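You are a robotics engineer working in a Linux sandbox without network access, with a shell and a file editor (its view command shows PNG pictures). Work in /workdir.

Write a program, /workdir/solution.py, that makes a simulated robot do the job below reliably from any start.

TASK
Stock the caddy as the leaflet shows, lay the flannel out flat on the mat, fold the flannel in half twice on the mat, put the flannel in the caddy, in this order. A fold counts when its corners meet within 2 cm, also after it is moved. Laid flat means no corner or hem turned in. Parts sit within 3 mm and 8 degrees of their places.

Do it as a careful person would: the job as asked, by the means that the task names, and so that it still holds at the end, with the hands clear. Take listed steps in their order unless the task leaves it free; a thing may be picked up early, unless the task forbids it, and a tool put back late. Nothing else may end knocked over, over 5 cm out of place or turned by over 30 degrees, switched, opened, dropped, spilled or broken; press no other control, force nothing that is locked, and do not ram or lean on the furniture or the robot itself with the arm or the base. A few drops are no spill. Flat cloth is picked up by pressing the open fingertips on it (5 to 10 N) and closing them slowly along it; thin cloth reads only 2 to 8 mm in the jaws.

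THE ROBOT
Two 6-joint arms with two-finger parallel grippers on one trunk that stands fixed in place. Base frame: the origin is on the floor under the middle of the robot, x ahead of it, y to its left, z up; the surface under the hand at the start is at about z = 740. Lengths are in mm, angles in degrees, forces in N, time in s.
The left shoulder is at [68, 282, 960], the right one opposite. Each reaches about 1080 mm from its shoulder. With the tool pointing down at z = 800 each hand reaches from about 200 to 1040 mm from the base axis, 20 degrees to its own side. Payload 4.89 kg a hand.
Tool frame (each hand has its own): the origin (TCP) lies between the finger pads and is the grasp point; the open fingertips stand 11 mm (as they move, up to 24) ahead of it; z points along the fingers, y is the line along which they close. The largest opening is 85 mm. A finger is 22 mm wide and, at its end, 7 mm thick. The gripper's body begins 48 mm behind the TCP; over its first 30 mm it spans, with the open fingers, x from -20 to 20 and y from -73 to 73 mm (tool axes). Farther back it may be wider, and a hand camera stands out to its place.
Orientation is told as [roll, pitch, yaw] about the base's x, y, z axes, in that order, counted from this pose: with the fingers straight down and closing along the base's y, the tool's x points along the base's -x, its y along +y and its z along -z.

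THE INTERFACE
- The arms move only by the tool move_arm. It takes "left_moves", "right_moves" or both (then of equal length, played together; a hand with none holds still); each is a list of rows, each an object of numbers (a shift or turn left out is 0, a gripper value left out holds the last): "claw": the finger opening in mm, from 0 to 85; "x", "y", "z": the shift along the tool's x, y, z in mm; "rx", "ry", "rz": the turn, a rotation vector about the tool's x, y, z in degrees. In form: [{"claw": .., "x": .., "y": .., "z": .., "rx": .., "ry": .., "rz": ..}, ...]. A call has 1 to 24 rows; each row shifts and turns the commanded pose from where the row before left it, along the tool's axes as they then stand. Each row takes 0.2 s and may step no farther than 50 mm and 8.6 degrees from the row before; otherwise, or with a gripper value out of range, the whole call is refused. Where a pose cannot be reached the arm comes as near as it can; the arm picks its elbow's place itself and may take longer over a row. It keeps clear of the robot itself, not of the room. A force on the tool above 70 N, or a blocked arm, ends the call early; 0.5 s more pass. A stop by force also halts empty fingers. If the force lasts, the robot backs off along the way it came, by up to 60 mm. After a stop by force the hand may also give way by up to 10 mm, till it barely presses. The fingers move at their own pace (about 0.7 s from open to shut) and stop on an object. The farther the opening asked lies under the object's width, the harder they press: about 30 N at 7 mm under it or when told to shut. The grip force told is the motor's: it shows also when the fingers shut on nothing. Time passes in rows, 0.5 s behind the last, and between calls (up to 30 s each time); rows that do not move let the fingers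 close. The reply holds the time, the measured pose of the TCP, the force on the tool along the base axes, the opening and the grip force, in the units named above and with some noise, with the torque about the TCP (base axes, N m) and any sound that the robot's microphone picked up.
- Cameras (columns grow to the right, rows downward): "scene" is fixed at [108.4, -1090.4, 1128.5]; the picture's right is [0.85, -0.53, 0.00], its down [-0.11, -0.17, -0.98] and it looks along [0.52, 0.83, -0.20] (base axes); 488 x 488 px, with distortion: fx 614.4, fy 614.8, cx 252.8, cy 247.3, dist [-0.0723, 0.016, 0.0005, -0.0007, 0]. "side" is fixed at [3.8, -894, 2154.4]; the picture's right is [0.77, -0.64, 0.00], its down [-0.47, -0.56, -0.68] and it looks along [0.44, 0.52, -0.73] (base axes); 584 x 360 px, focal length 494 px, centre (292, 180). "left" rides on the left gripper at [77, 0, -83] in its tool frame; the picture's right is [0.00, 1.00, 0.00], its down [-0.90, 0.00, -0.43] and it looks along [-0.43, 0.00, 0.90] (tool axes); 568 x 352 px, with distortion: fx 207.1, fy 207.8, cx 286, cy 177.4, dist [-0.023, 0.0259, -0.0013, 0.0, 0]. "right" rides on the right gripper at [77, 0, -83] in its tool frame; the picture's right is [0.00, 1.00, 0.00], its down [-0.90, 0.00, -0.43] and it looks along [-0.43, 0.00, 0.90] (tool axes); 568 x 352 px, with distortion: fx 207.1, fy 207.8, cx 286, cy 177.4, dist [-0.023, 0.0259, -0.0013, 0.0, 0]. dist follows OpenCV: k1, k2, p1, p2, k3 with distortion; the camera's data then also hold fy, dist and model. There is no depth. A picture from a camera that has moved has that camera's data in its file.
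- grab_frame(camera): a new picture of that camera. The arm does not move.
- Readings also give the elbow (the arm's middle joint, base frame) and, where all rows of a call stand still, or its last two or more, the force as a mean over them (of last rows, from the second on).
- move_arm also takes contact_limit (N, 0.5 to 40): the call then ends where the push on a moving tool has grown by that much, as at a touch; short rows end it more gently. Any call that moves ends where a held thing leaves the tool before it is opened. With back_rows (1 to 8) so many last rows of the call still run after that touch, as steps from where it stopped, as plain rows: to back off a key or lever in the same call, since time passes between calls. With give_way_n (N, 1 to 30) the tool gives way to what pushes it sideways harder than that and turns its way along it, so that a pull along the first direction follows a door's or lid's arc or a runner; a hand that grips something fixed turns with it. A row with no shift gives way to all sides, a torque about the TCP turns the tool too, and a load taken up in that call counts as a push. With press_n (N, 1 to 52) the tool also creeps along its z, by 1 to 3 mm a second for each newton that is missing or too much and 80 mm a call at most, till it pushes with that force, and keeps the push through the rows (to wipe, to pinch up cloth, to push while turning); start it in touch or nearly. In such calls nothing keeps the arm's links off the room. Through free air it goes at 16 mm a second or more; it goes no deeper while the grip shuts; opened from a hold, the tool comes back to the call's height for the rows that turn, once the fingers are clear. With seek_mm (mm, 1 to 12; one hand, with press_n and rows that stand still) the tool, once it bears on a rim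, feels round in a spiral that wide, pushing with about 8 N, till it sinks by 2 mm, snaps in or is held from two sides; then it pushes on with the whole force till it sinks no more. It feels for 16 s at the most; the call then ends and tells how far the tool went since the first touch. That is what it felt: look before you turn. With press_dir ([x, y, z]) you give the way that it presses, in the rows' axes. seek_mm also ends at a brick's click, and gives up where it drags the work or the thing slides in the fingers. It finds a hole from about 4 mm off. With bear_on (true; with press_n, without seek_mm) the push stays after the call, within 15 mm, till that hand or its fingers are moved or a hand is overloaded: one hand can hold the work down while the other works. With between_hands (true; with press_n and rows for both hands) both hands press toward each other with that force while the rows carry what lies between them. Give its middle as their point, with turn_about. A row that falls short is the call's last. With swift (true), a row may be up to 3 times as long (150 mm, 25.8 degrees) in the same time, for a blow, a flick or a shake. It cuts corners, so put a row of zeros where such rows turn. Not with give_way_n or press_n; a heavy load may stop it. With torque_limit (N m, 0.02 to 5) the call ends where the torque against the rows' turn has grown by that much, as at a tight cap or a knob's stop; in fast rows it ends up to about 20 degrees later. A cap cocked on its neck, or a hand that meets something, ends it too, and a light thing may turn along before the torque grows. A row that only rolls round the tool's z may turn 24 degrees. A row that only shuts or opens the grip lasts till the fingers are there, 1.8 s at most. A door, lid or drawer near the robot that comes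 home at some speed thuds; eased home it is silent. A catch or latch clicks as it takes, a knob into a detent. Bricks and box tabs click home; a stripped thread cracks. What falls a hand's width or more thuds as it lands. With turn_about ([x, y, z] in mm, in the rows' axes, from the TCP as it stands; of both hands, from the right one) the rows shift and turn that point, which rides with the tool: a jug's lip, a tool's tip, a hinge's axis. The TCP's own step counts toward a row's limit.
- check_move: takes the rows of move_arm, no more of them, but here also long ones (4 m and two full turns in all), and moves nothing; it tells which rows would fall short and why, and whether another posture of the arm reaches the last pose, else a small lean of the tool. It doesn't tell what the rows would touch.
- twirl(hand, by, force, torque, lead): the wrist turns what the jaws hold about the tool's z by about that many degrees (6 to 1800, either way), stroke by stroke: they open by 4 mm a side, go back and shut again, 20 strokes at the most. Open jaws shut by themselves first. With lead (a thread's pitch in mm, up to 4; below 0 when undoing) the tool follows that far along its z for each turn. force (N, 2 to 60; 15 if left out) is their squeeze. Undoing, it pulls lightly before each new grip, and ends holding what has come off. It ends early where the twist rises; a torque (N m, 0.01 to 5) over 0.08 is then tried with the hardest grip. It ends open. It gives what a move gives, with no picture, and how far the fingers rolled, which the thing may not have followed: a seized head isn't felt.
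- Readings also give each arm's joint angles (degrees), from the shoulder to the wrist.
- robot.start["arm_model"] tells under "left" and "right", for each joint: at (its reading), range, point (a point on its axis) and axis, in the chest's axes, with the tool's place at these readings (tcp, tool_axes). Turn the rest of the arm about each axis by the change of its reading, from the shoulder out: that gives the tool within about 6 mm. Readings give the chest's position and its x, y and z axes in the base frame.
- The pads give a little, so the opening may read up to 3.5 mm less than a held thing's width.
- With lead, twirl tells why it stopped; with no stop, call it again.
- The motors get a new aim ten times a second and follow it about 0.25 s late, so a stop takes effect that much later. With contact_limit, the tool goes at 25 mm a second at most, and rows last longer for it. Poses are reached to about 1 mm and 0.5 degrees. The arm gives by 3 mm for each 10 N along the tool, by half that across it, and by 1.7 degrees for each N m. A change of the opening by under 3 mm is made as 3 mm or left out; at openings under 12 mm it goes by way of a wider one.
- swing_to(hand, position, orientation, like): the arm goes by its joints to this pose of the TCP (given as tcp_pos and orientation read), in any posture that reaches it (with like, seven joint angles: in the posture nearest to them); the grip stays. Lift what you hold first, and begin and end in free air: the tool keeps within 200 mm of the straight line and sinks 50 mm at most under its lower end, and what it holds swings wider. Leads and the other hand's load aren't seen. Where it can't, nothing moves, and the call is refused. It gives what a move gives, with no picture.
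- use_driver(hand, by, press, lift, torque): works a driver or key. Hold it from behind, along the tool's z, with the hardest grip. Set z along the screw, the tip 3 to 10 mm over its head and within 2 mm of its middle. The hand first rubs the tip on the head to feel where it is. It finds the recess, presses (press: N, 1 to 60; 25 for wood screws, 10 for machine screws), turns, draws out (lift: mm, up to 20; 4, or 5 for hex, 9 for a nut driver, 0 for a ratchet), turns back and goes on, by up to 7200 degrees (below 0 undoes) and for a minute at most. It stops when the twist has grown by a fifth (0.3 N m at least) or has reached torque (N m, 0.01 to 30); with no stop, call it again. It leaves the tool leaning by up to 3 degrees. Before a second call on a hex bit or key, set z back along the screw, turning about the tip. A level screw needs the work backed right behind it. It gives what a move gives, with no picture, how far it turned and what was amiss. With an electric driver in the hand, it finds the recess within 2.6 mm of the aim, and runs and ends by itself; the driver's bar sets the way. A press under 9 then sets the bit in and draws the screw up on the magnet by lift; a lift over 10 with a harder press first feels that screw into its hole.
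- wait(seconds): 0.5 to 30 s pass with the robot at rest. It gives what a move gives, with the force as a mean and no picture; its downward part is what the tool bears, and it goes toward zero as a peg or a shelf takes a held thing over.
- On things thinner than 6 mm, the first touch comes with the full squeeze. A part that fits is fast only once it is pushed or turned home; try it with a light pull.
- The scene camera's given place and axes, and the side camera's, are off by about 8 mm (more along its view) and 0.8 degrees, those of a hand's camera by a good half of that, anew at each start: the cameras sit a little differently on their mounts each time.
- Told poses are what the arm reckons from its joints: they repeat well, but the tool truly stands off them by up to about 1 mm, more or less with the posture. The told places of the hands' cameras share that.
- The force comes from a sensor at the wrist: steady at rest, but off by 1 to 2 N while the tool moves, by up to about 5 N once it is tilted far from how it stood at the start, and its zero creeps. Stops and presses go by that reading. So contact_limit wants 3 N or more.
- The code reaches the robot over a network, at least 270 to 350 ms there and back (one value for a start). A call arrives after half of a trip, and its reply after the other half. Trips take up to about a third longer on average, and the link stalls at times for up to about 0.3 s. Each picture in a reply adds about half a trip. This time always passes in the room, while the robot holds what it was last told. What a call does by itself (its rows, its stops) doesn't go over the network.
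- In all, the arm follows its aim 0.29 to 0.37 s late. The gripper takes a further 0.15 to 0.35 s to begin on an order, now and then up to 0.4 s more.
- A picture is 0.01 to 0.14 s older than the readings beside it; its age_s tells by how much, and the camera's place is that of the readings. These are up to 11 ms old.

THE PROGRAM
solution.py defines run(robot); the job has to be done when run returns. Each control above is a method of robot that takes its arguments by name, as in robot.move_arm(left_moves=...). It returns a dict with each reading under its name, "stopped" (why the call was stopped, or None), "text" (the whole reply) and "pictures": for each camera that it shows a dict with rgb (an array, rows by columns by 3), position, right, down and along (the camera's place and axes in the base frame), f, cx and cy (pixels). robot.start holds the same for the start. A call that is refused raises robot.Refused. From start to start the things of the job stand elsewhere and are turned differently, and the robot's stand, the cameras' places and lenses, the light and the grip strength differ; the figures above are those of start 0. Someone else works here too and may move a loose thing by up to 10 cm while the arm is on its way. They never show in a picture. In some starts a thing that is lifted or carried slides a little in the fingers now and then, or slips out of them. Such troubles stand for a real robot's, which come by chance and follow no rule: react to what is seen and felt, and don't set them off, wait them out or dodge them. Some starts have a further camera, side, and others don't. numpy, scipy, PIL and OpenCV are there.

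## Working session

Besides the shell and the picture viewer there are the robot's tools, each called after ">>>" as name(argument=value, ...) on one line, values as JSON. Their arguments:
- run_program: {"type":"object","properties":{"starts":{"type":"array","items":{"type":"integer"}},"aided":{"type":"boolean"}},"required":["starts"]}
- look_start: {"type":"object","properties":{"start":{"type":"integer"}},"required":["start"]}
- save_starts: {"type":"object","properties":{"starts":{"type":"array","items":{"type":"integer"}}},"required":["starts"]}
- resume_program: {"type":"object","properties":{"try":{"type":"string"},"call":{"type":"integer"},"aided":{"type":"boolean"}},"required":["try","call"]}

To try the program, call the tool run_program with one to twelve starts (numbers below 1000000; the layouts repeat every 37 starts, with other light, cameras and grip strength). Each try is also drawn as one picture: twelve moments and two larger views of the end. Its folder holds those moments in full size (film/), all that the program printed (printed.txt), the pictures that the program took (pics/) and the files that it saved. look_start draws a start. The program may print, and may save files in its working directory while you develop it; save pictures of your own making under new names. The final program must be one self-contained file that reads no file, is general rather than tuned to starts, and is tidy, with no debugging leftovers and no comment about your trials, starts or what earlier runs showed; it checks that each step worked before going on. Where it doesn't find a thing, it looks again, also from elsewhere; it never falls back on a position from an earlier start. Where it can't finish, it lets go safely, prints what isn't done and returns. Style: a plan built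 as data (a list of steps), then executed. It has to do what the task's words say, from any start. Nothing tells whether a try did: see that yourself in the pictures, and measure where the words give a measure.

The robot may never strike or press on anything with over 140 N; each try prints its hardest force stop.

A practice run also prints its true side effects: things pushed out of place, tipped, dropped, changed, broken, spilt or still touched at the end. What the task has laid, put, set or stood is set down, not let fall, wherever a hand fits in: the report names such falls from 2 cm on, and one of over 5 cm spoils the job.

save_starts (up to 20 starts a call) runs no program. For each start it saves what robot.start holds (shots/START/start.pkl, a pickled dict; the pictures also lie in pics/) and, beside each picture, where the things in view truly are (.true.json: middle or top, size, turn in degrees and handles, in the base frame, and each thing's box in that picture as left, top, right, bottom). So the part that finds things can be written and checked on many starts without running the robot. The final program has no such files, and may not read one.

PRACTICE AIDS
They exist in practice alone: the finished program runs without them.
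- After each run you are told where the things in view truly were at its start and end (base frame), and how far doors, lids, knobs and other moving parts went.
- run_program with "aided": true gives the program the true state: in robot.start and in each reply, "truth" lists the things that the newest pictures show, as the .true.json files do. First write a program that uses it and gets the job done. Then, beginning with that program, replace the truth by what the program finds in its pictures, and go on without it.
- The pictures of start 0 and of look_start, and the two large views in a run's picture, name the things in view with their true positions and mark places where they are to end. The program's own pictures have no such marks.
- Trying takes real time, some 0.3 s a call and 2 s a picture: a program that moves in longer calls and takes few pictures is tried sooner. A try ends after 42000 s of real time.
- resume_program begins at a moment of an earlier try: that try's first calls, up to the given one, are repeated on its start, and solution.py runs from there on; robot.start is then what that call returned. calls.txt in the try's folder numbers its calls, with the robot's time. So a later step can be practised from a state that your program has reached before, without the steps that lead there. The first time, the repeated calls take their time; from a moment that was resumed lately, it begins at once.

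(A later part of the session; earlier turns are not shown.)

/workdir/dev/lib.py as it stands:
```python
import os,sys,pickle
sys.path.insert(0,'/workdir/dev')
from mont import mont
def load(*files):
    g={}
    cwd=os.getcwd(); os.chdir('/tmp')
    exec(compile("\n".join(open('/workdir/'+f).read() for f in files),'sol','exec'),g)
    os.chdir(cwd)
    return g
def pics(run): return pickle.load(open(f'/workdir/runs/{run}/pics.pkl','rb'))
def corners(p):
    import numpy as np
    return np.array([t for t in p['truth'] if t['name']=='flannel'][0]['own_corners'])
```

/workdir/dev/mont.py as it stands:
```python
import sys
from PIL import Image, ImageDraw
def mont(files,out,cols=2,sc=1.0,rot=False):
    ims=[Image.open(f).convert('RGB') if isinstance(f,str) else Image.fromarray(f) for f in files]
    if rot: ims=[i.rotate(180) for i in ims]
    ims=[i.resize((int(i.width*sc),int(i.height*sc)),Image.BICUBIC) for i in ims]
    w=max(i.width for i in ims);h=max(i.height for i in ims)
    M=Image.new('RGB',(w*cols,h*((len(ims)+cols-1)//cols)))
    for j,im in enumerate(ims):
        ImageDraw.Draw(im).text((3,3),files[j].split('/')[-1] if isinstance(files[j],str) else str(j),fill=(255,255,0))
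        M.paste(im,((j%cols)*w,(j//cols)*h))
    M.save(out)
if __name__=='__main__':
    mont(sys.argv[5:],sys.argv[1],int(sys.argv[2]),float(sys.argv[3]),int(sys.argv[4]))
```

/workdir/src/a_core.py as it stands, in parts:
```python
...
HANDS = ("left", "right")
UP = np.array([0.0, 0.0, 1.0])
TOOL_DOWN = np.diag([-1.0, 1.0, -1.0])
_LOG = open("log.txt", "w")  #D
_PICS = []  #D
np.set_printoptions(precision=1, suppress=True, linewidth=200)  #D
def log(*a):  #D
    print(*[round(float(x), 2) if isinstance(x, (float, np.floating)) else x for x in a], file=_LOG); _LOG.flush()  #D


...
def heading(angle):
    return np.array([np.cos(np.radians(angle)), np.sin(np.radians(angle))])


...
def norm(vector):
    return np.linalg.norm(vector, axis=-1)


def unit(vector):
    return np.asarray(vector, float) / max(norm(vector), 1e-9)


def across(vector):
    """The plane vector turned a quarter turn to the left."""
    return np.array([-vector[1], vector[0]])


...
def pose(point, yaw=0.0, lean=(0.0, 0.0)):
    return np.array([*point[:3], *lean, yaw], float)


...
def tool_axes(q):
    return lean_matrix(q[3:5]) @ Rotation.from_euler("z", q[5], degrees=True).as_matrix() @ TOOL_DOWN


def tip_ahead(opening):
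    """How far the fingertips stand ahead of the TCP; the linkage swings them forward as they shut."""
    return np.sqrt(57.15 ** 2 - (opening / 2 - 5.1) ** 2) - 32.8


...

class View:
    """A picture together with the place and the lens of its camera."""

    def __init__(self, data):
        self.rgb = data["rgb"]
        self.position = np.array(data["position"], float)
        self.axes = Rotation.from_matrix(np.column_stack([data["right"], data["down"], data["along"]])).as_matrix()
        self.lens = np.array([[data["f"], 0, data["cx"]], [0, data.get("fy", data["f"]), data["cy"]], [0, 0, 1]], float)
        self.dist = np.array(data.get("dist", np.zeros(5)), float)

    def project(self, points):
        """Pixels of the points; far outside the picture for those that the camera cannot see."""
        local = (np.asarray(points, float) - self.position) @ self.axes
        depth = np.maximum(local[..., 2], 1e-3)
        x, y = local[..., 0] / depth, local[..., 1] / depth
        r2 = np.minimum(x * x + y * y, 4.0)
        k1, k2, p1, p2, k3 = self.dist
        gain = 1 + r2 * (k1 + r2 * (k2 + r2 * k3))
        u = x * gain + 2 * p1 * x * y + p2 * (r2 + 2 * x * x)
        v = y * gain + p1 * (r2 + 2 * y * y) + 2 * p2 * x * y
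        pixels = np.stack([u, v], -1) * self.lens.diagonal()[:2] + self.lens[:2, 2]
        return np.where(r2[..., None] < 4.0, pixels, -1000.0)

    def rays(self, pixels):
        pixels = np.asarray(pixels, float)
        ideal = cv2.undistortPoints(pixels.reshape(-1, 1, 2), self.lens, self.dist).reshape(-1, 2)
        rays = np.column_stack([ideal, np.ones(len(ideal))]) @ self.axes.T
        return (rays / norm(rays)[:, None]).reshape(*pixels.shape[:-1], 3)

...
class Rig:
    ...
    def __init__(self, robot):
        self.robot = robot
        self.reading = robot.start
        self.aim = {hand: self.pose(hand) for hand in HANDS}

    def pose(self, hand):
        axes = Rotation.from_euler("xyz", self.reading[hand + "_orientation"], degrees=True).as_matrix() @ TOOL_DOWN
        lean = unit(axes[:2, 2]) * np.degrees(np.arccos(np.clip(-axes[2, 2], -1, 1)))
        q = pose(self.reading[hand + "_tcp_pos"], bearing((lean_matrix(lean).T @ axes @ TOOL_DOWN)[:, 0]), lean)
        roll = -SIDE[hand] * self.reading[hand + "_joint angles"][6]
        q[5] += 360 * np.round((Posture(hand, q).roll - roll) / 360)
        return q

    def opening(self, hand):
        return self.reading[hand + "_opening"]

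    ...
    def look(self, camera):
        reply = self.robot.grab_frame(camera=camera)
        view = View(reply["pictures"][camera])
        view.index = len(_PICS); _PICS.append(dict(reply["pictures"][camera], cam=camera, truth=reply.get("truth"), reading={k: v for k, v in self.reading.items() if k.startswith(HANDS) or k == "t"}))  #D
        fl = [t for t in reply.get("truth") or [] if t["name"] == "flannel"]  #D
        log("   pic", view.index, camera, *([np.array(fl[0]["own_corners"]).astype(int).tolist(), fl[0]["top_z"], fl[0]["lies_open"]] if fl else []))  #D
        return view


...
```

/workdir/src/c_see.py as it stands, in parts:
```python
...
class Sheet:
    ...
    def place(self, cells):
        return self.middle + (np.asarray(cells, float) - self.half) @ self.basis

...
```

View /workdir/v/a.png

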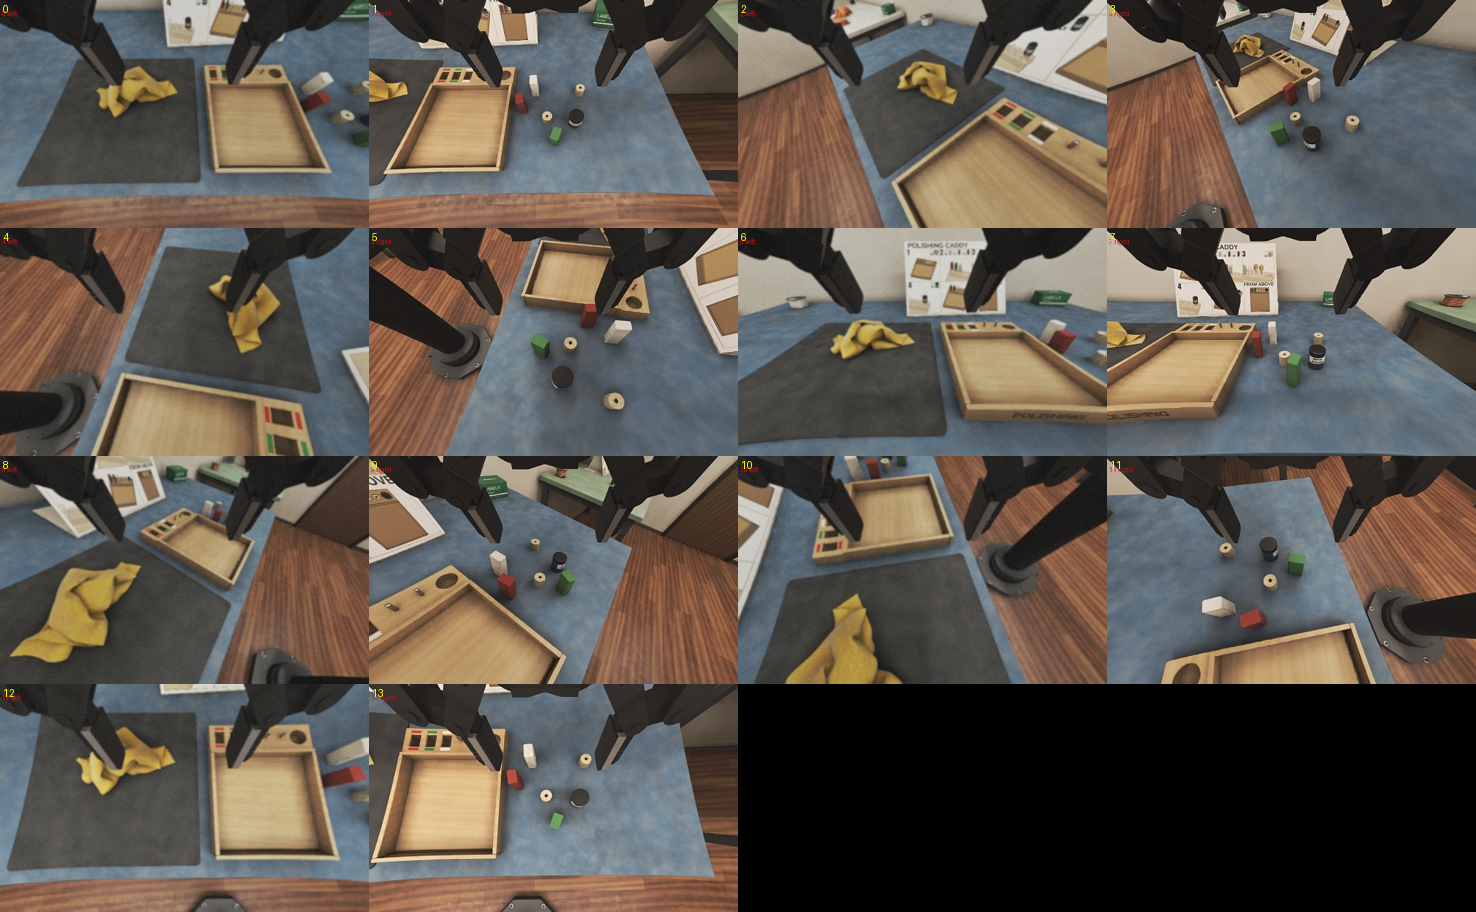

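```bash
cd /workdir && python3 - <<'EOF'
import json,glob
print(open('shots/8/pics/000_right.json').read()[:900])
t=json.load(open('shots/8/pics/000_right.true.json'))
for x in (t if isinstance(t,list) else t.get('things',t)): print(x)
EOF
cat > dev/t2.py <<'EOF'
from lib import *
globals().update(load('src/a_core.py'))
import time
def corrected(v,x):
    return v.position+v.axes@x[:3], v.axes@Rotation.from_rotvec(x[3:],degrees=True).as_matrix()
def calib(views,verbose=False):
    sift=cv2.SIFT_create(1500,contrastThreshold=0.012)
    F=[]
    for v in views:
        g=cv2.cvtColor(v.rgb,cv2.COLOR_RGB2GRAY)
        k,d=sift.detectAndCompute(g,None)
        px=np.array([p.pt for p in k])-0.25
        F.append((v.rays(px)@v.axes,d))
    M=[]
    for a,b in itertools.combinations(range(len(views)),2):
        ra,rb=F[a][0]@views[a].axes.T,F[b][0]@views[b].axes.T
        for m,n in cv2.BFMatcher().knnMatch(F[a][1],F[b][1],k=2):
            if m.distance<0.75*n.distance:
                M.append((a,b,*F[a][0][m.queryIdx],*F[b][0][m.trainIdx]))
    M=np.array(M); A,B=M[:,0].astype(int),M[:,1].astype(int)
    def res(x,full=False):
        P,R=map(np.array,zip(*[corrected(v,x) for v in views]))
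        ra=np.einsum('nij,nj->ni',R[A],M[:,2:5]); rb=np.einsum('nij,nj->ni',R[B],M[:,5:8])
        n=np.cross(ra,rb); base=P[B]-P[A]; nn=norm(n)+1e-9
        da=np.einsum('ni,ni->n',np.cross(base,rb),n)/nn**2; db=np.einsum('ni,ni->n',np.cross(base,ra),n)/nn**2
        e=np.einsum('ni,ni->n',base,n)/nn/np.hypot(da,db)*207
        return (e,da,db) if full else e
    e,da,db=res(np.zeros(6),True)
    ok=(abs(e)<8)&(da>150)&(db>150)&(da<1500)
    x=np.zeros(6)
    for sc in (2,0.7,0.35):
        r=optimize.least_squares(lambda x:np.r_[res(x)[ok],x/np.array([4,4,5,.5,.5,.5])*0.3],x,loss='cauchy',f_scale=sc); x=r.x
    e=res(x)[ok]; inl=abs(e)<1
    J=r.jac; cov=np.linalg.inv(J.T@J)*0.35**2
    return x,inl.sum(),np.std(e[inl]),np.sqrt(np.diag(cov))
np.set_printoptions(precision=2)
for s in (0,3,8,14,20,22):
    P=pics(f'012_start{s}')
    for h in HANDS:
        t=time.time(); V=[View(p) for p in P if p['cam']==h]
        print(s,h,*calib(V),round(time.time()-t,1))
        print('      sub',calib(V[:4])[0],calib([V[0]]+V[3:])[0])
EOF
cd dev && python3 t2.py
```

```text
{"position": [540.9, -77.7, 1077.0], "right": [0.0003, 1.0, -0.0004], "down": [0.9026, -0.0001, 0.4306], "along": [0.4306, -0.0005, -0.9026], "f": 207.1, "cx": 286.0, "cy": 177.4, "fy": 207.8, "dist": [-0.023, 0.0259, -0.0013, 0.0, 0], "model": "radial", "age_s": 0.027}
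{'name': 'red compound stick', 'centre': [827.0, -92.0, 771.0], 'size': [20.0, 30.0, 62.0], 'yaw': -80.0, 'tilt': 0, 'foot_top_z': [740.0, 802.0], 'box': [274, 227, 287, 262]}
{'name': 'green compound stick', 'centre': [737.0, -181.0, 771.0], 'size': [20.0, 30.0, 62.0], 'yaw': -111.0, 'tilt': 0, 'foot_top_z': [740.0, 802.0], 'box': [217, 188, 240, 223]}
{'name': 'white compound stick', 'centre': [885.0, -123.0, 771.0], 'size': [20.0, 30.0, 62.0], 'yaw': 94.0, 'tilt': 0, 'foot_top_z': [740.0, 802.0], 'box': [259, 248, 272, 283]}
{'name': 'felt drum', 'centre': [794.0, -160.0, 754.0], 'size': [26.0, 25.0, 28.0], 'yaw': 139.0, 'tilt': 0, 'foot_top_z': [740.0, 768.0], 'box': [238, 215, 253, 234]}
{'name': 'felt drum', 'centre': [881.0, -254.0, 754.0], 'size': [26.0, 25.0, 28.0], 'yaw': 50.0, 'tilt': 0, 'foot_top_z': [740.0, 768.0]}
{'name': 'polish pot', 'centre': [786.0, -233.0, 764.0], 'size': [36.0, 36.0, 48.0], 'yaw': -90.0, 'tilt': 0, 'foot_top_z': [740.0, 788.0], 'box': [192, 210, 218, 228]}
{'name': 'flannel', 'centre': [879.0, 391.0, 764.0], 'corners': [[884.0, 495.0, 754.0], [799.0, 425.0, 754.0], [881.0, 261.0, 743.0], [951.0, 375.0, 778.0]], 'top_z': 810.0, 'own_corners': [[884.0, 495.0, 754.0], [864.0, 398.0, 743.0], [881.0, 261.0, 743.0], [936.0, 411.0, 743.0]], 'lies_open': 0.18, 'box': [443, 223, 575, 294]}
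{'name': 'mat', 'top': [833.0, 405.0, 742.0], 'size': [396.0, 376.0], 'yaw': -90.0}
{'name': 'caddy', 'top': [781.0, 60.0, 746.0], 'size': [218.0, 218.0], 'yaw': -90.0}
{'name': 'polishing caddy', 'centre': [813.0, 60.0, 764.0], 'size': [236.0, 300.0, 48.0], 'yaw': -90.0, 'tilt': 0, 'foot_top_z': [740.0, 788.0], 'box': [296, 157, 446, 289]}
0 left [ 2.06  1.69 -3.78  0.15  0.1   0.16] 210 0.3620732415418234 [0.41 0.61 1.9  0.09 0.08 0.12] 0.4
      sub [-0.51  0.99 -1.24  0.23  0.52 -0.22] [0.26 1.38 0.43 0.23 0.39 0.18]
0 right [-2.83 -1.16 -2.96  0.3  -0.13 -0.07] 235 0.3641836704164475 [0.46 0.55 2.   0.07 0.08 0.11] 0.5
      sub [-1.39 -1.53 -2.11  0.29 -0.38  0.08] [-3.34 -0.78 -4.    0.36 -0.14  0.  ]
3 left [ 6.17  1.37 -3.84 -0.5  -0.23  0.94] 185 0.45010290153193794 [0.43 0.59 2.4  0.11 0.09 0.15] 0.3
      sub [  3.24   2.37 -35.25  -1.18   0.48   0.6 ] [ 4.62  1.77 -2.85 -0.43  0.02  0.88]
3 right [ 0.01  1.28  1.42 -0.36 -0.15  0.1 ] 253 0.4225884758122831 [0.48 0.57 1.76 0.1  0.09 0.12] 0.5
      sub [ 0.14  2.23 -2.67 -0.37 -0.04 -0.05] [-0.14  0.67  2.35 -0.42 -0.09  0.1 ]
8 left [-5.79 -0.95  7.09 -0.02  0.    0.47] 170 0.43837051921739006 [0.62 0.75 2.31 0.1  0.12 0.14] 0.5
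      sub [-5.24 -3.72 15.88 -0.07 -0.25  0.56] [-5.54  0.22  8.82  0.14 -0.03  0.5 ]
8 right [-2.57 -1.15 -6.98 -0.19  0.08  0.48] 182 0.34929486105339114 [0.35 0.58 2.46 0.07 0.07 0.12] 0.5
      sub [-3.65 -2.15 -9.36 -0.27  0.26  0.45] [-6.02 -3.46 -2.25 -0.45  0.69  0.18]
14 left [-2.1   4.44  3.03  0.25 -0.45  0.28] 253 0.3782433964708208 [0.35 0.54 1.7  0.08 0.07 0.1 ] 0.5
      sub [-4.77  6.31  0.99  0.4   0.03  0.03] [-2.45  2.1   4.9   0.07 -0.51  0.37]
14 right [-4.39  5.77  0.87 -0.05  0.2  -0.22] 211 0.3748292889427017 [0.58 0.68 1.8  0.11 0.12 0.12] 0.6
      sub [-4.12  4.7  -0.15 -0.27  0.22 -0.31] [-4.93  6.59  0.64  0.16  0.18 -0.27]
20 left [ 3.03 -1.02  3.52  0.16 -0.03  0.5 ] 192 0.425048040378777 [0.54 0.6  2.04 0.1  0.08 0.09] 0.5
      sub [ 2.53 -0.13 -1.05  0.17  0.19  0.29] [ 1.78 -0.87  4.51  0.17  0.18  0.45]
20 right [ 0.21 -2.63 -9.18 -0.14  0.22  0.01] 268 0.3670498633890342 [0.44 0.46 1.68 0.06 0.08 0.11] 0.5
      sub [  0.85  -1.36 -12.58   0.02   0.23  -0.04] [ 0.28 -2.66 -8.37 -0.2   0.24 -0.11]
22 left [ 3.52 -2.06 12.22  0.24  0.17  0.26] 311 0.383404763125574 [0.4  0.55 1.43 0.08 0.08 0.11] 0.5
      sub [ 3.68 -0.81  8.36  0.22  0.34  0.24] [ 3.29 -1.65 12.65  0.3   0.18  0.36]
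22 right [ 1.97 -0.29  4.57 -0.51  0.23 -0.43] 231 0.33328994154734953 [0.48 0.49 1.63 0.07 0.1  0.13] 0.6
      sub [ 0.41  0.03  2.87 -0.47  0.57 -0.71] [ 1.6   0.33  2.28 -0.5   0.23 -0.32]
```

```bash
cd /workdir && python3 - <<'EOF'
import pickle,sys
sys.path.insert(0,'dev')
from mont import mont
L=pickle.load(open('runs/003_start0/log.pkl','rb'))
print(type(L),len(L))
for i,p in enumerate(L): print(i,p.get('tag'),p.get('cam'),p['position'] if 'position' in p else p.keys())
mont([p['rgb'] for p in L][:12],'v/a.png',3,0.9,True)
EOF
```

```text
<class 'list'> 13
0 leaf right [618.  -39.4 980.4]
1 leaf right [753.8 -40.2 912.6]
2 leaf right [813.9  20.1 939.9]
3 leaf right [ 814.9 -100.6  941.1]
4 leaf right [814.3  20.9 861.2]
5 leaf right [813.6 -99.7 861.4]
6 rack right [820.1 -43.3 956.2]
7 rack right [819.1 -35.3 947.2]
8 rack right [824.9 -90.7 909.7]
9 rack right [755.  -90.5 908.8]
10 parts right [ 755.7 -289.8 1029.1]
11 parts right [ 654.9 -290.3  939.1]
12 fl left [671.3 317.  945.9]
```

View /workdir/v/a.png

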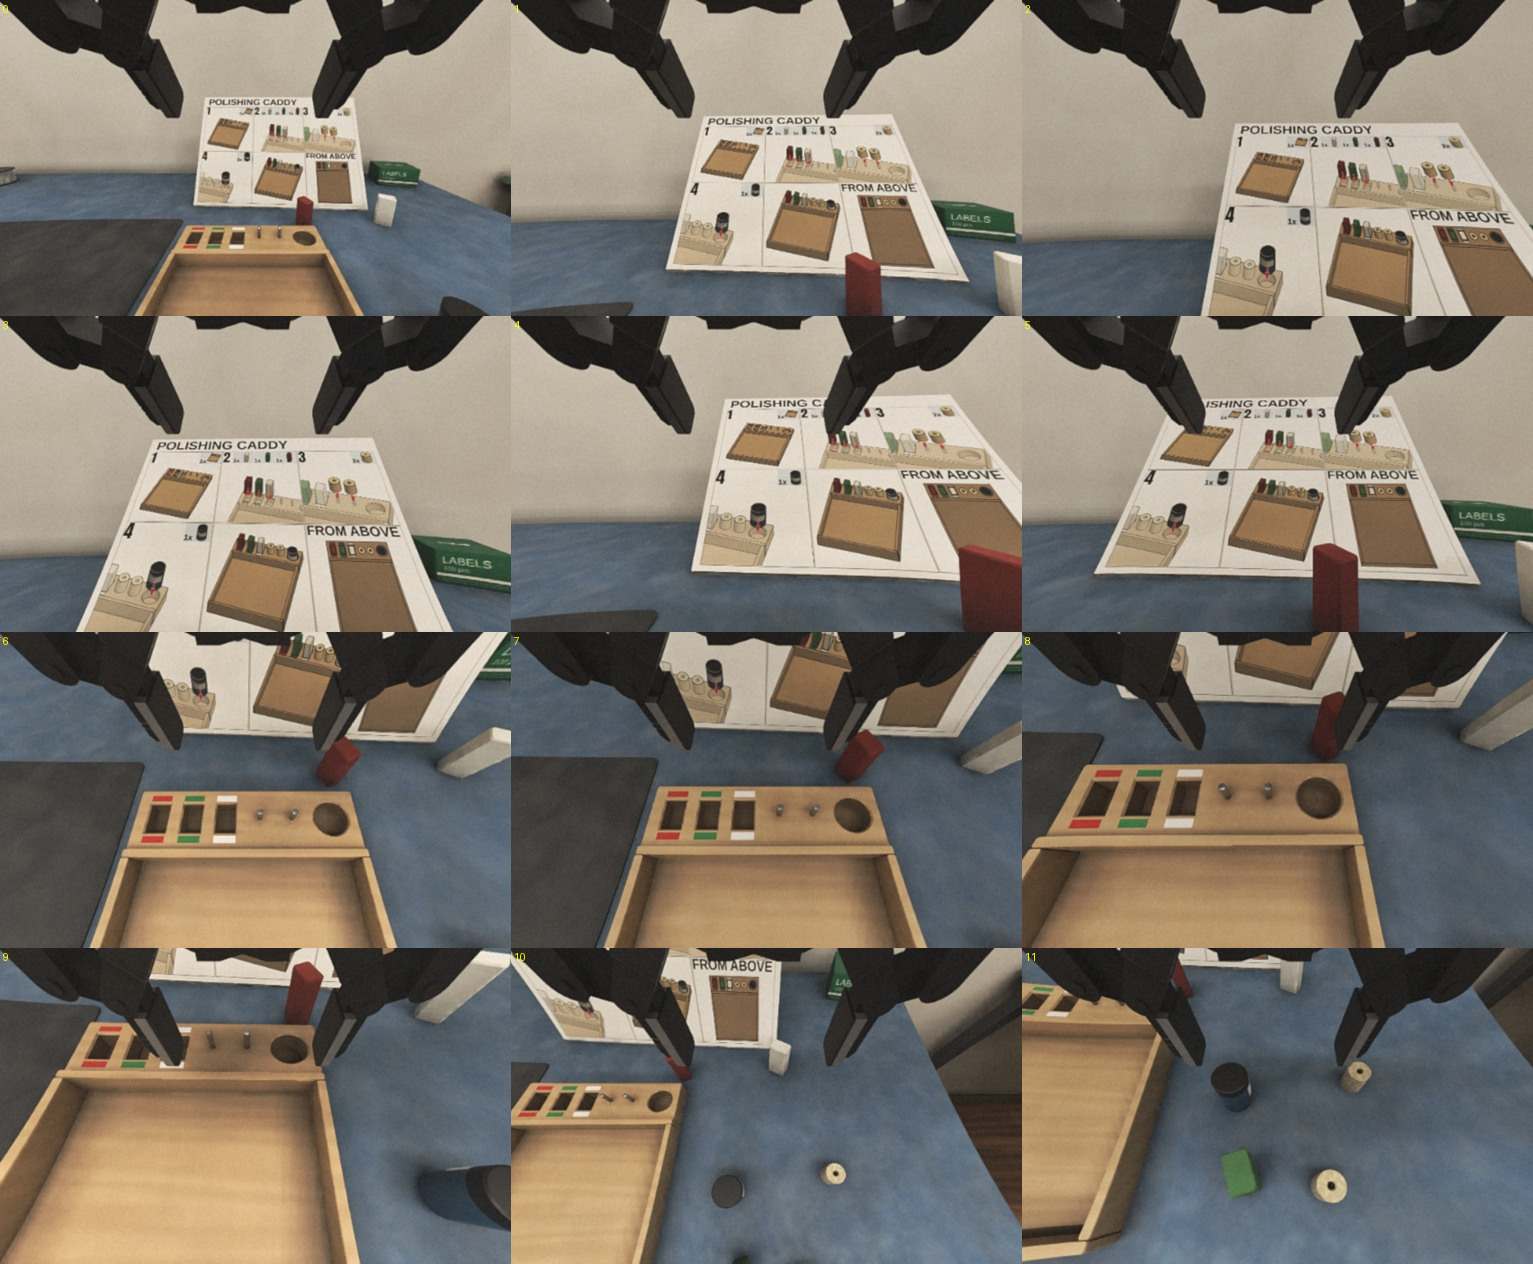

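```bash
cd /workdir && python3 - <<'EOF'
import re
s=open('src/a_core.py').read()
old=s[s.index('class View:'):s.index('    def project(self, points):')]
new='''CAMERA_IN_TOOL = np.array([77.0, 0.0, -83.0])
CAMERA_AXES_IN_TOOL = Rotation.from_euler("zy", [90.0, -25.5], degrees=True).as_matrix()


class View:
    """A picture of a hand's camera, with the camera's place and lens and the opening of the jaws."""

    def __init__(self, data, hand, opening):
        self.rgb, self.hand, self.opening = data["rgb"].astype(np.float32), hand, opening
        self.told_position = np.array(data["position"], float)
        self.told_axes = Rotation.from_matrix(np.column_stack([data["right"], data["down"], data["along"]])).as_matrix()
        self.lens = np.array([[data["f"], 0, data["cx"]], [0, data.get("fy", data["f"]), data["cy"]], [0, 0, 1]], float)
        self.dist = np.array(data.get("dist", np.zeros(5)), float)
        self.mount(np.zeros(6))

    def mount(self, error):
        """Correct the told place by the shift and the turn with which the camera sits on its mount."""
        self.position = self.told_position + self.told_axes @ error[:3]
        self.axes = self.told_axes @ Rotation.from_rotvec(error[3:], degrees=True).as_matrix()

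    def shows(self, points):
        """Which of the points lie within the picture and not behind the fingers."""
        pixels = self.project(points)
        inside = (pixels > 4).all(-1) & (pixels < np.array(self.rgb.shape[1::-1]) - 5).all(-1)
        ray = (np.asarray(points, float) - self.position) @ self.axes @ CAMERA_AXES_IN_TOOL.T
        _, y, z = np.moveaxis(CAMERA_IN_TOOL + ray * 66.0 / np.maximum(-ray[..., :1], 1e-6), -1, 0)
        behind = tip_ahead(self.opening) + 5 - z
        between = np.abs(y) < 0.8 * self.opening / 2 - 4
        return inside & ((behind < 0) | (np.abs(y) > self.opening / 2 + 14 + behind) | (between & (z > -20)))

'''
s=s.replace(old,new)
s=s.replace('''        view = View(reply["pictures"][camera])
''','''        view = View(reply["pictures"][camera], camera, self.opening(camera) if camera in HANDS else 0)
        view.mount(self.mounts.get(camera, np.zeros(6)))
''').replace('''        self.aim = {hand: self.pose(hand) for hand in HANDS}
''','''        self.aim = {hand: self.pose(hand) for hand in HANDS}
        self.mounts = {hand: np.zeros(6) for hand in HANDS}
''')
open('src/a_core.py','w').write(s)
EOF
cat >> dev/lib.py <<'EOF'
def view(g,p):
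    return g['View'](p,p['cam'],p['reading'].get(p['cam']+'_opening',0))
def true(P):
    T={}
    for p in P:
        for t in p['truth'] or []: T.setdefault(t['name'],[]); (t not in T[t['name']]) and T[t['name']].append(t)
    return T
EOF
cat > src/b_fit.py <<'EOF'


# ---------------------------------------------------------------- fitting shapes to pictures
# A shape is an array of points on the edges of upright prisms: x, y, the outward normal, foot and top height.
# A place is [x, y, yaw].

def side(start, end, foot, top, spacing):
    along = np.subtract(end, start)
    count = max(2, int(norm(along) / spacing))
    points = start + np.outer((np.arange(count) + 0.5) / count, along)
    return np.column_stack([points, np.tile([*-across(unit(along)), foot, top], (count, 1))])


def box(middle, size, foot, top, spacing, rounding=0.0):
    sides = []
    for normal, (depth, length) in zip(map(heading, (0, 90, 180, 270)), (size, size[::-1]) * 2):
        centre, half = middle + normal * depth / 2, across(normal) * (length / 2 - rounding)
        sides.append(side(centre - half, centre + half, foot, top, spacing))
    return np.vstack(sides)


def disc(middle, radius, foot, top, count=24):
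    normals = heading(np.arange(count) * 360 / count).T
    return np.column_stack([middle + radius * normals, normals, np.tile([foot, top], (count, 1))])


def placed(points, place):
    """Plane points given in a thing's own frame, in the base frame."""
    return place[:2] + np.asarray(points, float) @ np.array([heading(place[2]), heading(place[2] + 90)])


def contour(view, shape, place):
    """The points of the shape's silhouette in this view, and their outward normals."""
    points, normals = placed(shape[:, :2], place), placed(shape[:, 2:4], np.array([0, 0, place[2]]))
    facing = ((view.position[:2] - points) * normals).sum(axis=1) > 0
    return np.column_stack([points, np.where(facing, shape[:, 4], shape[:, 5])]), normals


def find_edges(view, points, normals, search):
    """For each point: the nearby edge in the picture, the direction across it, and how clear it is (0 to 1)."""
    pixels = view.project(points)
    along = view.project(points + np.column_stack([*across(normals.T), 0 * normals[:, 0]])) - pixels
    crossing = across(along.T).T / np.maximum(norm(along), 1e-9)[:, None]
    steps = np.arange(-search - 1, search + 1.1, 0.5)
    lines = (pixels[:, None] + steps[:, None] * crossing[:, None]).astype(np.float32)
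    colours = cv2.remap(view.rgb, lines[..., 0], lines[..., 1], cv2.INTER_CUBIC)
    slope = ndimage.gaussian_filter1d(colours, 1.5, axis=1, order=1, mode="nearest")
    grey = slope.mean(axis=-1, keepdims=True)
    strength = norm(slope - 0.6 * grey)
    best = np.clip(np.argmax(strength * np.exp(-0.5 * (steps / search) ** 2), axis=1), 1, len(steps) - 2)
    before, peak, after = (strength[np.arange(len(best)), best + k] for k in (-1, 0, 1))
    offset = steps[best] + 0.5 * np.clip(0.5 * (after - before) / np.maximum(2 * peak - before - after, 1e-6), -1, 1)
    clear = np.clip(peak - 0.8, 0, 1) * view.shows(points) * (np.abs(offset) < search)
    return pixels + offset[:, None] * crossing, crossing, clear


def fit(views, describe, start, spread, searches):
    """Tune the values until the shapes that describe(values) lists as (shape, place) lie on the pictures' edges.

    Returns the values and the share of the visible points that met an edge."""
    values = np.array(start, float)
    for search in searches:
        things = describe(values)
        marks = [[find_edges(view, *contour(view, *thing), search) for thing in things] for view in views]
        goals, crossings, weights = (np.concatenate([m[k] for row in marks for m in row]) for k in range(3))

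        def outlines(trial):
            things = describe(trial)
            return [np.vstack([contour(view, *thing)[0] for thing in things]) for view in views]

        def misses(trial):
            pixels = np.vstack([view.project(points) for view, points in zip(views, outlines(trial))])
            return np.clip(((pixels - goals) * crossings).sum(axis=1), -20, 20)

        values = optimize.least_squares(lambda trial: np.concatenate([weights * misses(trial), (trial - start) / spread]),
                                        values, loss="cauchy", f_scale=search / 4, x_scale=spread, max_nfev=12).x
    shown = sum(view.shows(points).sum() for view, points in zip(views, outlines(values)))
    return values, (weights * (np.abs(misses(values)) < 1.0)).sum() / max(shown, 1)
EOF
cat > dev/t3.py <<'EOF'
from lib import *
g=load('src/a_core.py','src/b_fit.py'); globals().update(g)
import time
np.set_printoptions(precision=2)
p=pics('012_start8')[0]; v=view(g,p); q=pose([730,250,1000]); print(tool_axes(q).T@v.axes, CAMERA_AXES_IN_TOOL, tool_axes(q).T@(v.position-q[:3]))
def caddy(d):
    zt,zr,wt,wr,un,uf=d
    return np.vstack([side((80,wt),(-144,wt),740,zt,14),side((un,112),(un,-112),740,zt,14),side((-144,-wt),(80,-wt),740,zt,14),
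      side((92,-wr),(146,-wr),740,zr,10),side((uf,-112),(uf,112),740,zr,14),side((146,wr),(92,wr),740,zr,10)])
def draw(v,things,sc=2):
    im=cv2.resize(v.rgb.astype(np.uint8),None,fx=sc,fy=sc,interpolation=cv2.INTER_CUBIC)
    for t in things:
        pts=contour(v,*t)[0]
        for px,ok in zip(v.project(pts),v.shows(pts)):
            if px[0]>-500: cv2.circle(im,tuple(((px+.5)*sc-.5).round().astype(int)),1,(0,255,0) if ok else (255,0,255),-1)
    return im
if __name__=='__main__':
  for s in (0,3,8,14,20,22):
    P=pics(f'012_start{s}'); T=true(P); V=[view(g,p) for p in P]
    m=T['mat'][0]['top']; c=np.array(T['caddy'][0]['top'])+[32,0,0]
    def describe(x):
        for v in V: v.mount(x[:6] if v.hand=='left' else x[6:12])
        return [(box(np.zeros(2),x[18:20],740,742,20,12),x[12:15]),(caddy(x[20:26]),x[15:18])]
    x0=np.r_[np.zeros(12),m[:2],0,c[:2],0,376,396,776,768,118,118,-150,150]
    sp=np.r_[[4,4,6,.5,.5,.5]*2,[10,10,3]*2,[.01,.01],3,3,1,1,1,1]
    t=time.time(); x,q=fit(V,describe,x0,sp,(7,4,2.5,2)); things=describe(x)
    print(s,round(q,2),x[:6],x[6:12],x[12:18]-x0[12:18],x[18:],round(time.time()-t))
    if s==8: mont([draw(V[i],things) for i in (0,3)],'/workdir/v/a.png',1,1,True)
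EOF
cd dev && python3 t3.py
```

```text
[[ 0.   -0.9  -0.43]
 [ 1.   -0.    0.  ]
 [-0.   -0.43  0.9 ]] [[ 0.   -0.9  -0.43]
 [ 1.    0.    0.  ]
 [ 0.   -0.43  0.9 ]] [ 76.6   0.9 -84.2]
0 0.93 [ 2.99 -0.03 -4.99 -0.11 -0.03  0.12] [-4.06 -1.49 -1.99  0.39 -0.03 -0.02] [-0.21 -1.46 -0.07  0.37  0.34 -0.1 ] [ 376.    396.    771.7   767.56  117.86  117.79 -149.82  149.83] 1
3 0.9 [ 6.3   1.82 -2.41 -0.48 -0.29  0.68] [ 1.97  0.04  0.34 -0.45 -0.49  0.29] [-0.39  0.32 -0.3  -0.6  -0.13 -0.22] [ 376.    396.    770.32  767.04  118.43  118.21 -150.33  150.3 ] 2
8 0.92 [-4.73 -1.39  9.    0.05 -0.14  0.45] [-2.67 -1.43 -3.64 -0.09  0.12  0.33] [-0.69 -0.8  -0.01  0.07  0.68  0.01] [ 376.    396.    771.6   768.02  118.15  118.05 -149.71  149.71] 2
14 0.89 [-2.82  3.82  8.17  0.34 -0.22 -0.35] [-1.95  5.35 -0.52 -0.13 -0.07 -0.81] [-0.32 -1.54  0.59  5.98  0.99  0.5 ] [ 376.    396.    773.45  769.42  117.08  117.53 -149.94  143.93] 2
20 0.9 [ 4.24 -1.24  4.58  0.02 -0.32  0.68] [ 1.48 -2.75 -8.42 -0.06 -0.    0.16] [-0.69  0.29 -0.15 -0.47  0.89 -0.26] [ 376.    396.    771.29  766.86  117.97  118.17 -150.    150.  ] 2
22 0.8 [ 4.46 -1.94  9.46  0.17 -0.1   0.57] [-3.53 -2.24  4.91 -0.39  0.7  -0.21] [ 0.37 -2.08 -0.35 -1.23  0.44 -0.31] [ 376.    396.    768.81  766.29  116.83  116.62 -150.09  150.07] 2
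```

View /workdir/v/a.png

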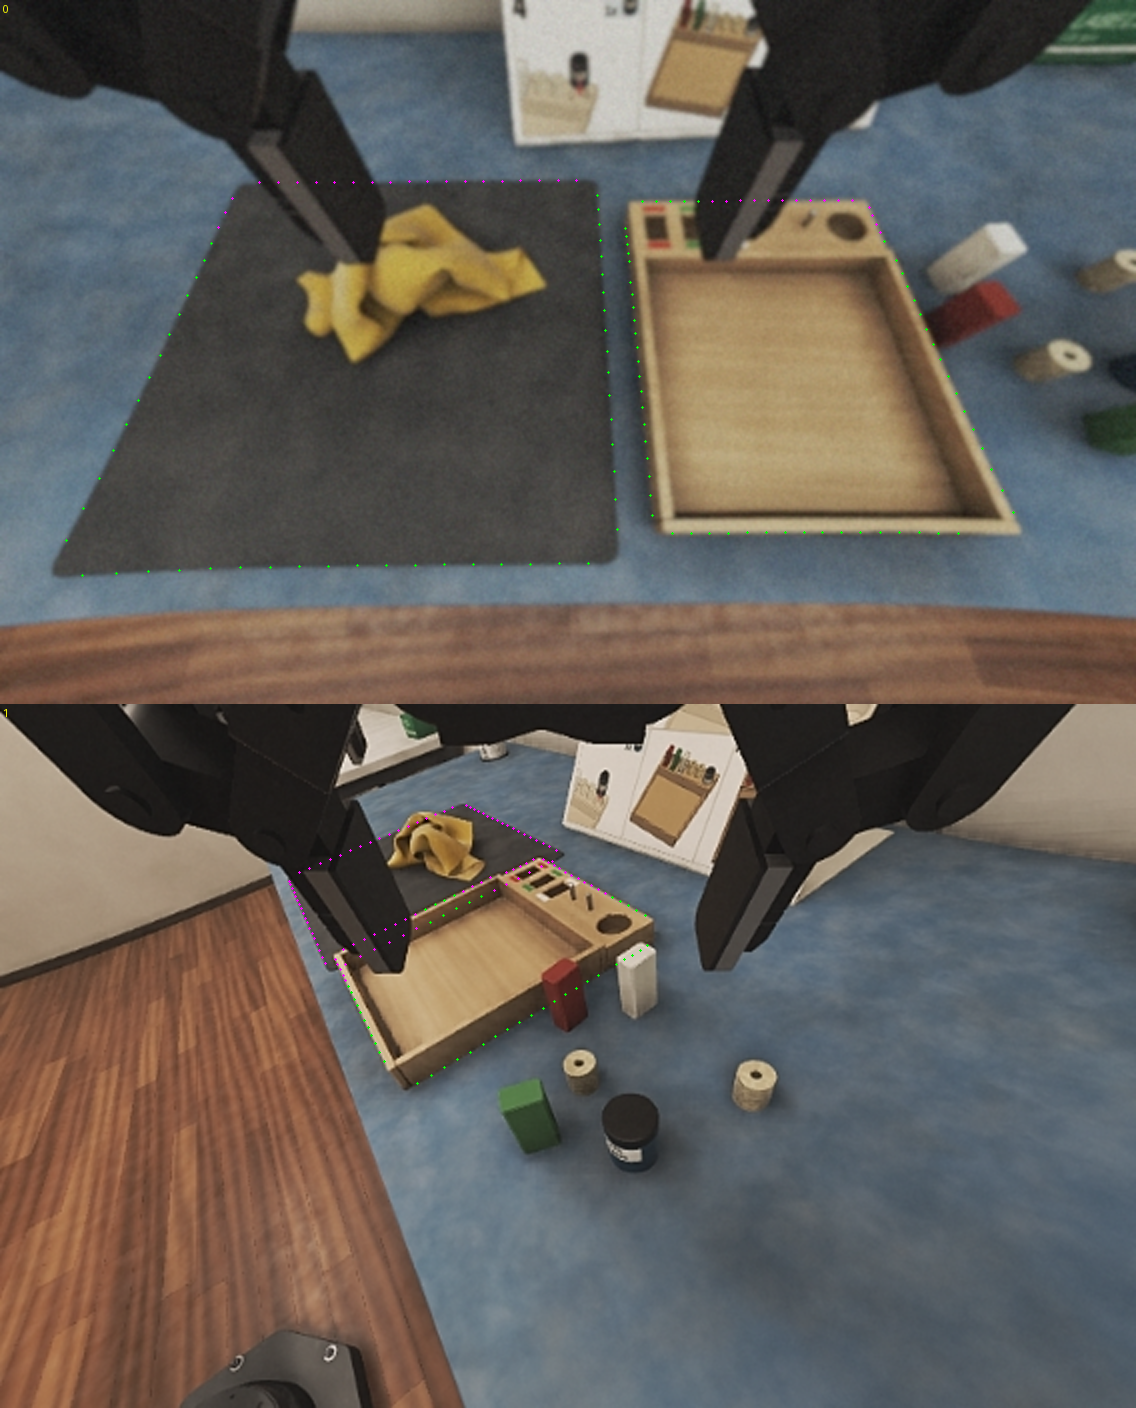

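```bash
cd /workdir && python3 - <<'EOF'
s=open('src/a_core.py').read()
old=s[s.index('CAMERA_IN_TOOL = '):s.index('    def project(self, points):')]
new='''class View:
    """A picture of a hand's camera, with the camera's place and lens and with the pose and opening of the hand."""

    def __init__(self, data, hand, q, opening):
        self.rgb, self.hand, self.opening = data["rgb"].astype(np.float32), hand, opening
        self.tcp, self.tool = q[:3], tool_axes(q)
        self.told_position = np.array(data["position"], float)
        self.told_axes = Rotation.from_matrix(np.column_stack([data["right"], data["down"], data["along"]])).as_matrix()
        self.lens = np.array([[data["f"], 0, data["cx"]], [0, data.get("fy", data["f"]), data["cy"]], [0, 0, 1]], float)
        self.dist = np.array(data.get("dist", np.zeros(5)), float)
        self.mount(np.zeros(6))

    def mount(self, error):
        """Correct the told place by the shift and the turn with which the camera sits on its mount."""
        self.position = self.told_position + self.told_axes @ error[:3]
        self.axes = self.told_axes @ Rotation.from_rotvec(error[3:], degrees=True).as_matrix()

    def shows(self, points):
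        """Which of the points lie within the picture and not behind the fingers."""
        pixels = self.project(points)
        inside = (pixels > 4).all(-1) & (pixels < np.array(self.rgb.shape[1::-1]) - 5).all(-1)
        eye, ray = (self.position - self.tcp) @ self.tool, (np.asarray(points, float) - self.position) @ self.tool
        _, y, z = np.moveaxis(eye + ray * (eye[0] - PAD_WIDTH / 2) / np.maximum(-ray[..., :1], 1e-6), -1, 0)
        behind = tip_ahead(self.opening) + 4 - z
        between = (np.abs(y) < 0.85 * self.opening / 2 - 3) & (z > -35)
        return inside & ((behind < 0) | between | (np.abs(y) > self.opening / 2 + 14 + behind))

'''
s=s.replace(old,new)
s=s.replace('''        view = View(reply["pictures"][camera], camera, self.opening(camera) if camera in HANDS else 0)
''','''        hand = camera if camera in HANDS else "left"
        view = View(reply["pictures"][camera], hand, self.pose(hand), self.opening(hand))
''')
s=s.replace('''TOOL_DOWN = np.diag([-1.0, 1.0, -1.0])
''','''TOOL_DOWN = np.diag([-1.0, 1.0, -1.0])
PAD_WIDTH = 22.0
''')
open('src/a_core.py','w').write(s)
s=open('dev/lib.py').read()
s=s.replace("""    return g['View'](p,p['cam'],p['reading'].get(p['cam']+'_opening',0))""","""    r=g['Rig'].__new__(g['Rig']); r.reading=p['reading']; h=p['cam'] if p['cam'] in ('left','right') else 'left'
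    v=g['View'](p,h,r.pose(h),r.opening(h))
    if p.get('mount') is not None: v.mount(p['mount'])
    return v""")
open('dev/lib.py','w').write(s)
EOF
cat > dev/t4.py <<'EOF'
from lib import *
g=load('src/a_core.py','src/b_fit.py'); globals().update(g)
np.set_printoptions(precision=2)
ims=[]
for s in (0,3,8,14,20,22):
    P=pics(f'012_start{s}')
    for h in HANDS:
        V=[view(g,p) for p in P if p['cam']==h]
        E=np.array([(v.told_position-v.tcp)@v.tool for v in V])
        print(s,h,E.mean(0),E.std(0),V[0].lens[[0,1,0,1],[0,1,2,2]],V[0].dist, Rotation.from_matrix(V[0].tool.T@V[0].told_axes).as_euler('zyx',degrees=True))
        if s in(0,3):
            im=np.mean([v.rgb for v in V],0)
            im=(np.clip(im/140,0,1)**0.7*255).astype(np.uint8)
            ims.append(cv2.resize(im[205:305,170:400],None,fx=3,fy=3,interpolation=cv2.INTER_CUBIC))
mont(ims,'/workdir/v/a.png',2,1,True)
EOF
cd dev && python3 t4.py
```

```text
0 left [ 76.67   0.04 -83.1 ] [0.23 0.21 0.24] [207.1 207.8 286.  177.4] [-0.02  0.03 -0.    0.    0.  ] [ 89.96 -25.57   0.01]
0 right [ 76.72  -0.03 -82.8 ] [0.45 0.46 0.27] [207.1 207.8 286.  177.4] [-0.02  0.03 -0.    0.    0.  ] [ 89.95 -25.57  -0.07]
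3 left [ 77.25   0.   -83.12] [0.26 0.27 0.19] [207.1 207.8 286.  177.4] [-0.02  0.03 -0.    0.    0.  ] [ 90.04 -25.55   0.12]
3 right [ 77.27  -0.21 -82.81] [0.45 0.58 0.25] [207.1 207.8 286.  177.4] [-0.02  0.03 -0.    0.    0.  ] [ 89.97 -25.49  -0.12]
8 left [ 76.79   0.2  -83.02] [0.36 0.38 0.25] [207.1 207.8 286.  177.4] [-0.02  0.03 -0.    0.    0.  ] [ 89.99 -25.52   0.08]
8 right [ 76.49   0.14 -82.75] [0.43 0.45 0.24] [207.1 207.8 286.  177.4] [-0.02  0.03 -0.    0.    0.  ] [ 90.03 -25.49   0.03]
14 left [ 76.84  -0.16 -83.21] [0.41 0.2  0.28] [207.1 207.8 286.  177.4] [-0.02  0.03 -0.    0.    0.  ] [ 89.89 -25.67  -0.14]
14 right [ 76.8   -0.33 -82.9 ] [0.69 0.45 0.29] [207.1 207.8 286.  177.4] [-0.02  0.03 -0.    0.    0.  ] [ 89.9  -25.61  -0.17]
20 left [ 77.01   0.09 -83.22] [0.24 0.29 0.18] [207.1 207.8 286.  177.4] [-0.02  0.03 -0.    0.    0.  ] [ 89.95 -25.44   0.03]
20 right [ 77.17   0.22 -82.93] [0.45 0.37 0.16] [207.1 207.8 286.  177.4] [-0.02  0.03 -0.    0.    0.  ] [ 90.   -25.52   0.09]
22 left [ 76.77  -0.15 -83.06] [0.43 0.2  0.39] [207.1 207.8 286.  177.4] [-0.02  0.03 -0.    0.    0.  ] [ 90.05 -25.47   0.07]
22 right [ 76.76  -0.31 -82.69] [0.68 0.63 0.48] [207.1 207.8 286.  177.4] [-0.02  0.03 -0.    0.    0.  ] [ 90.06 -25.49   0.06]
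```

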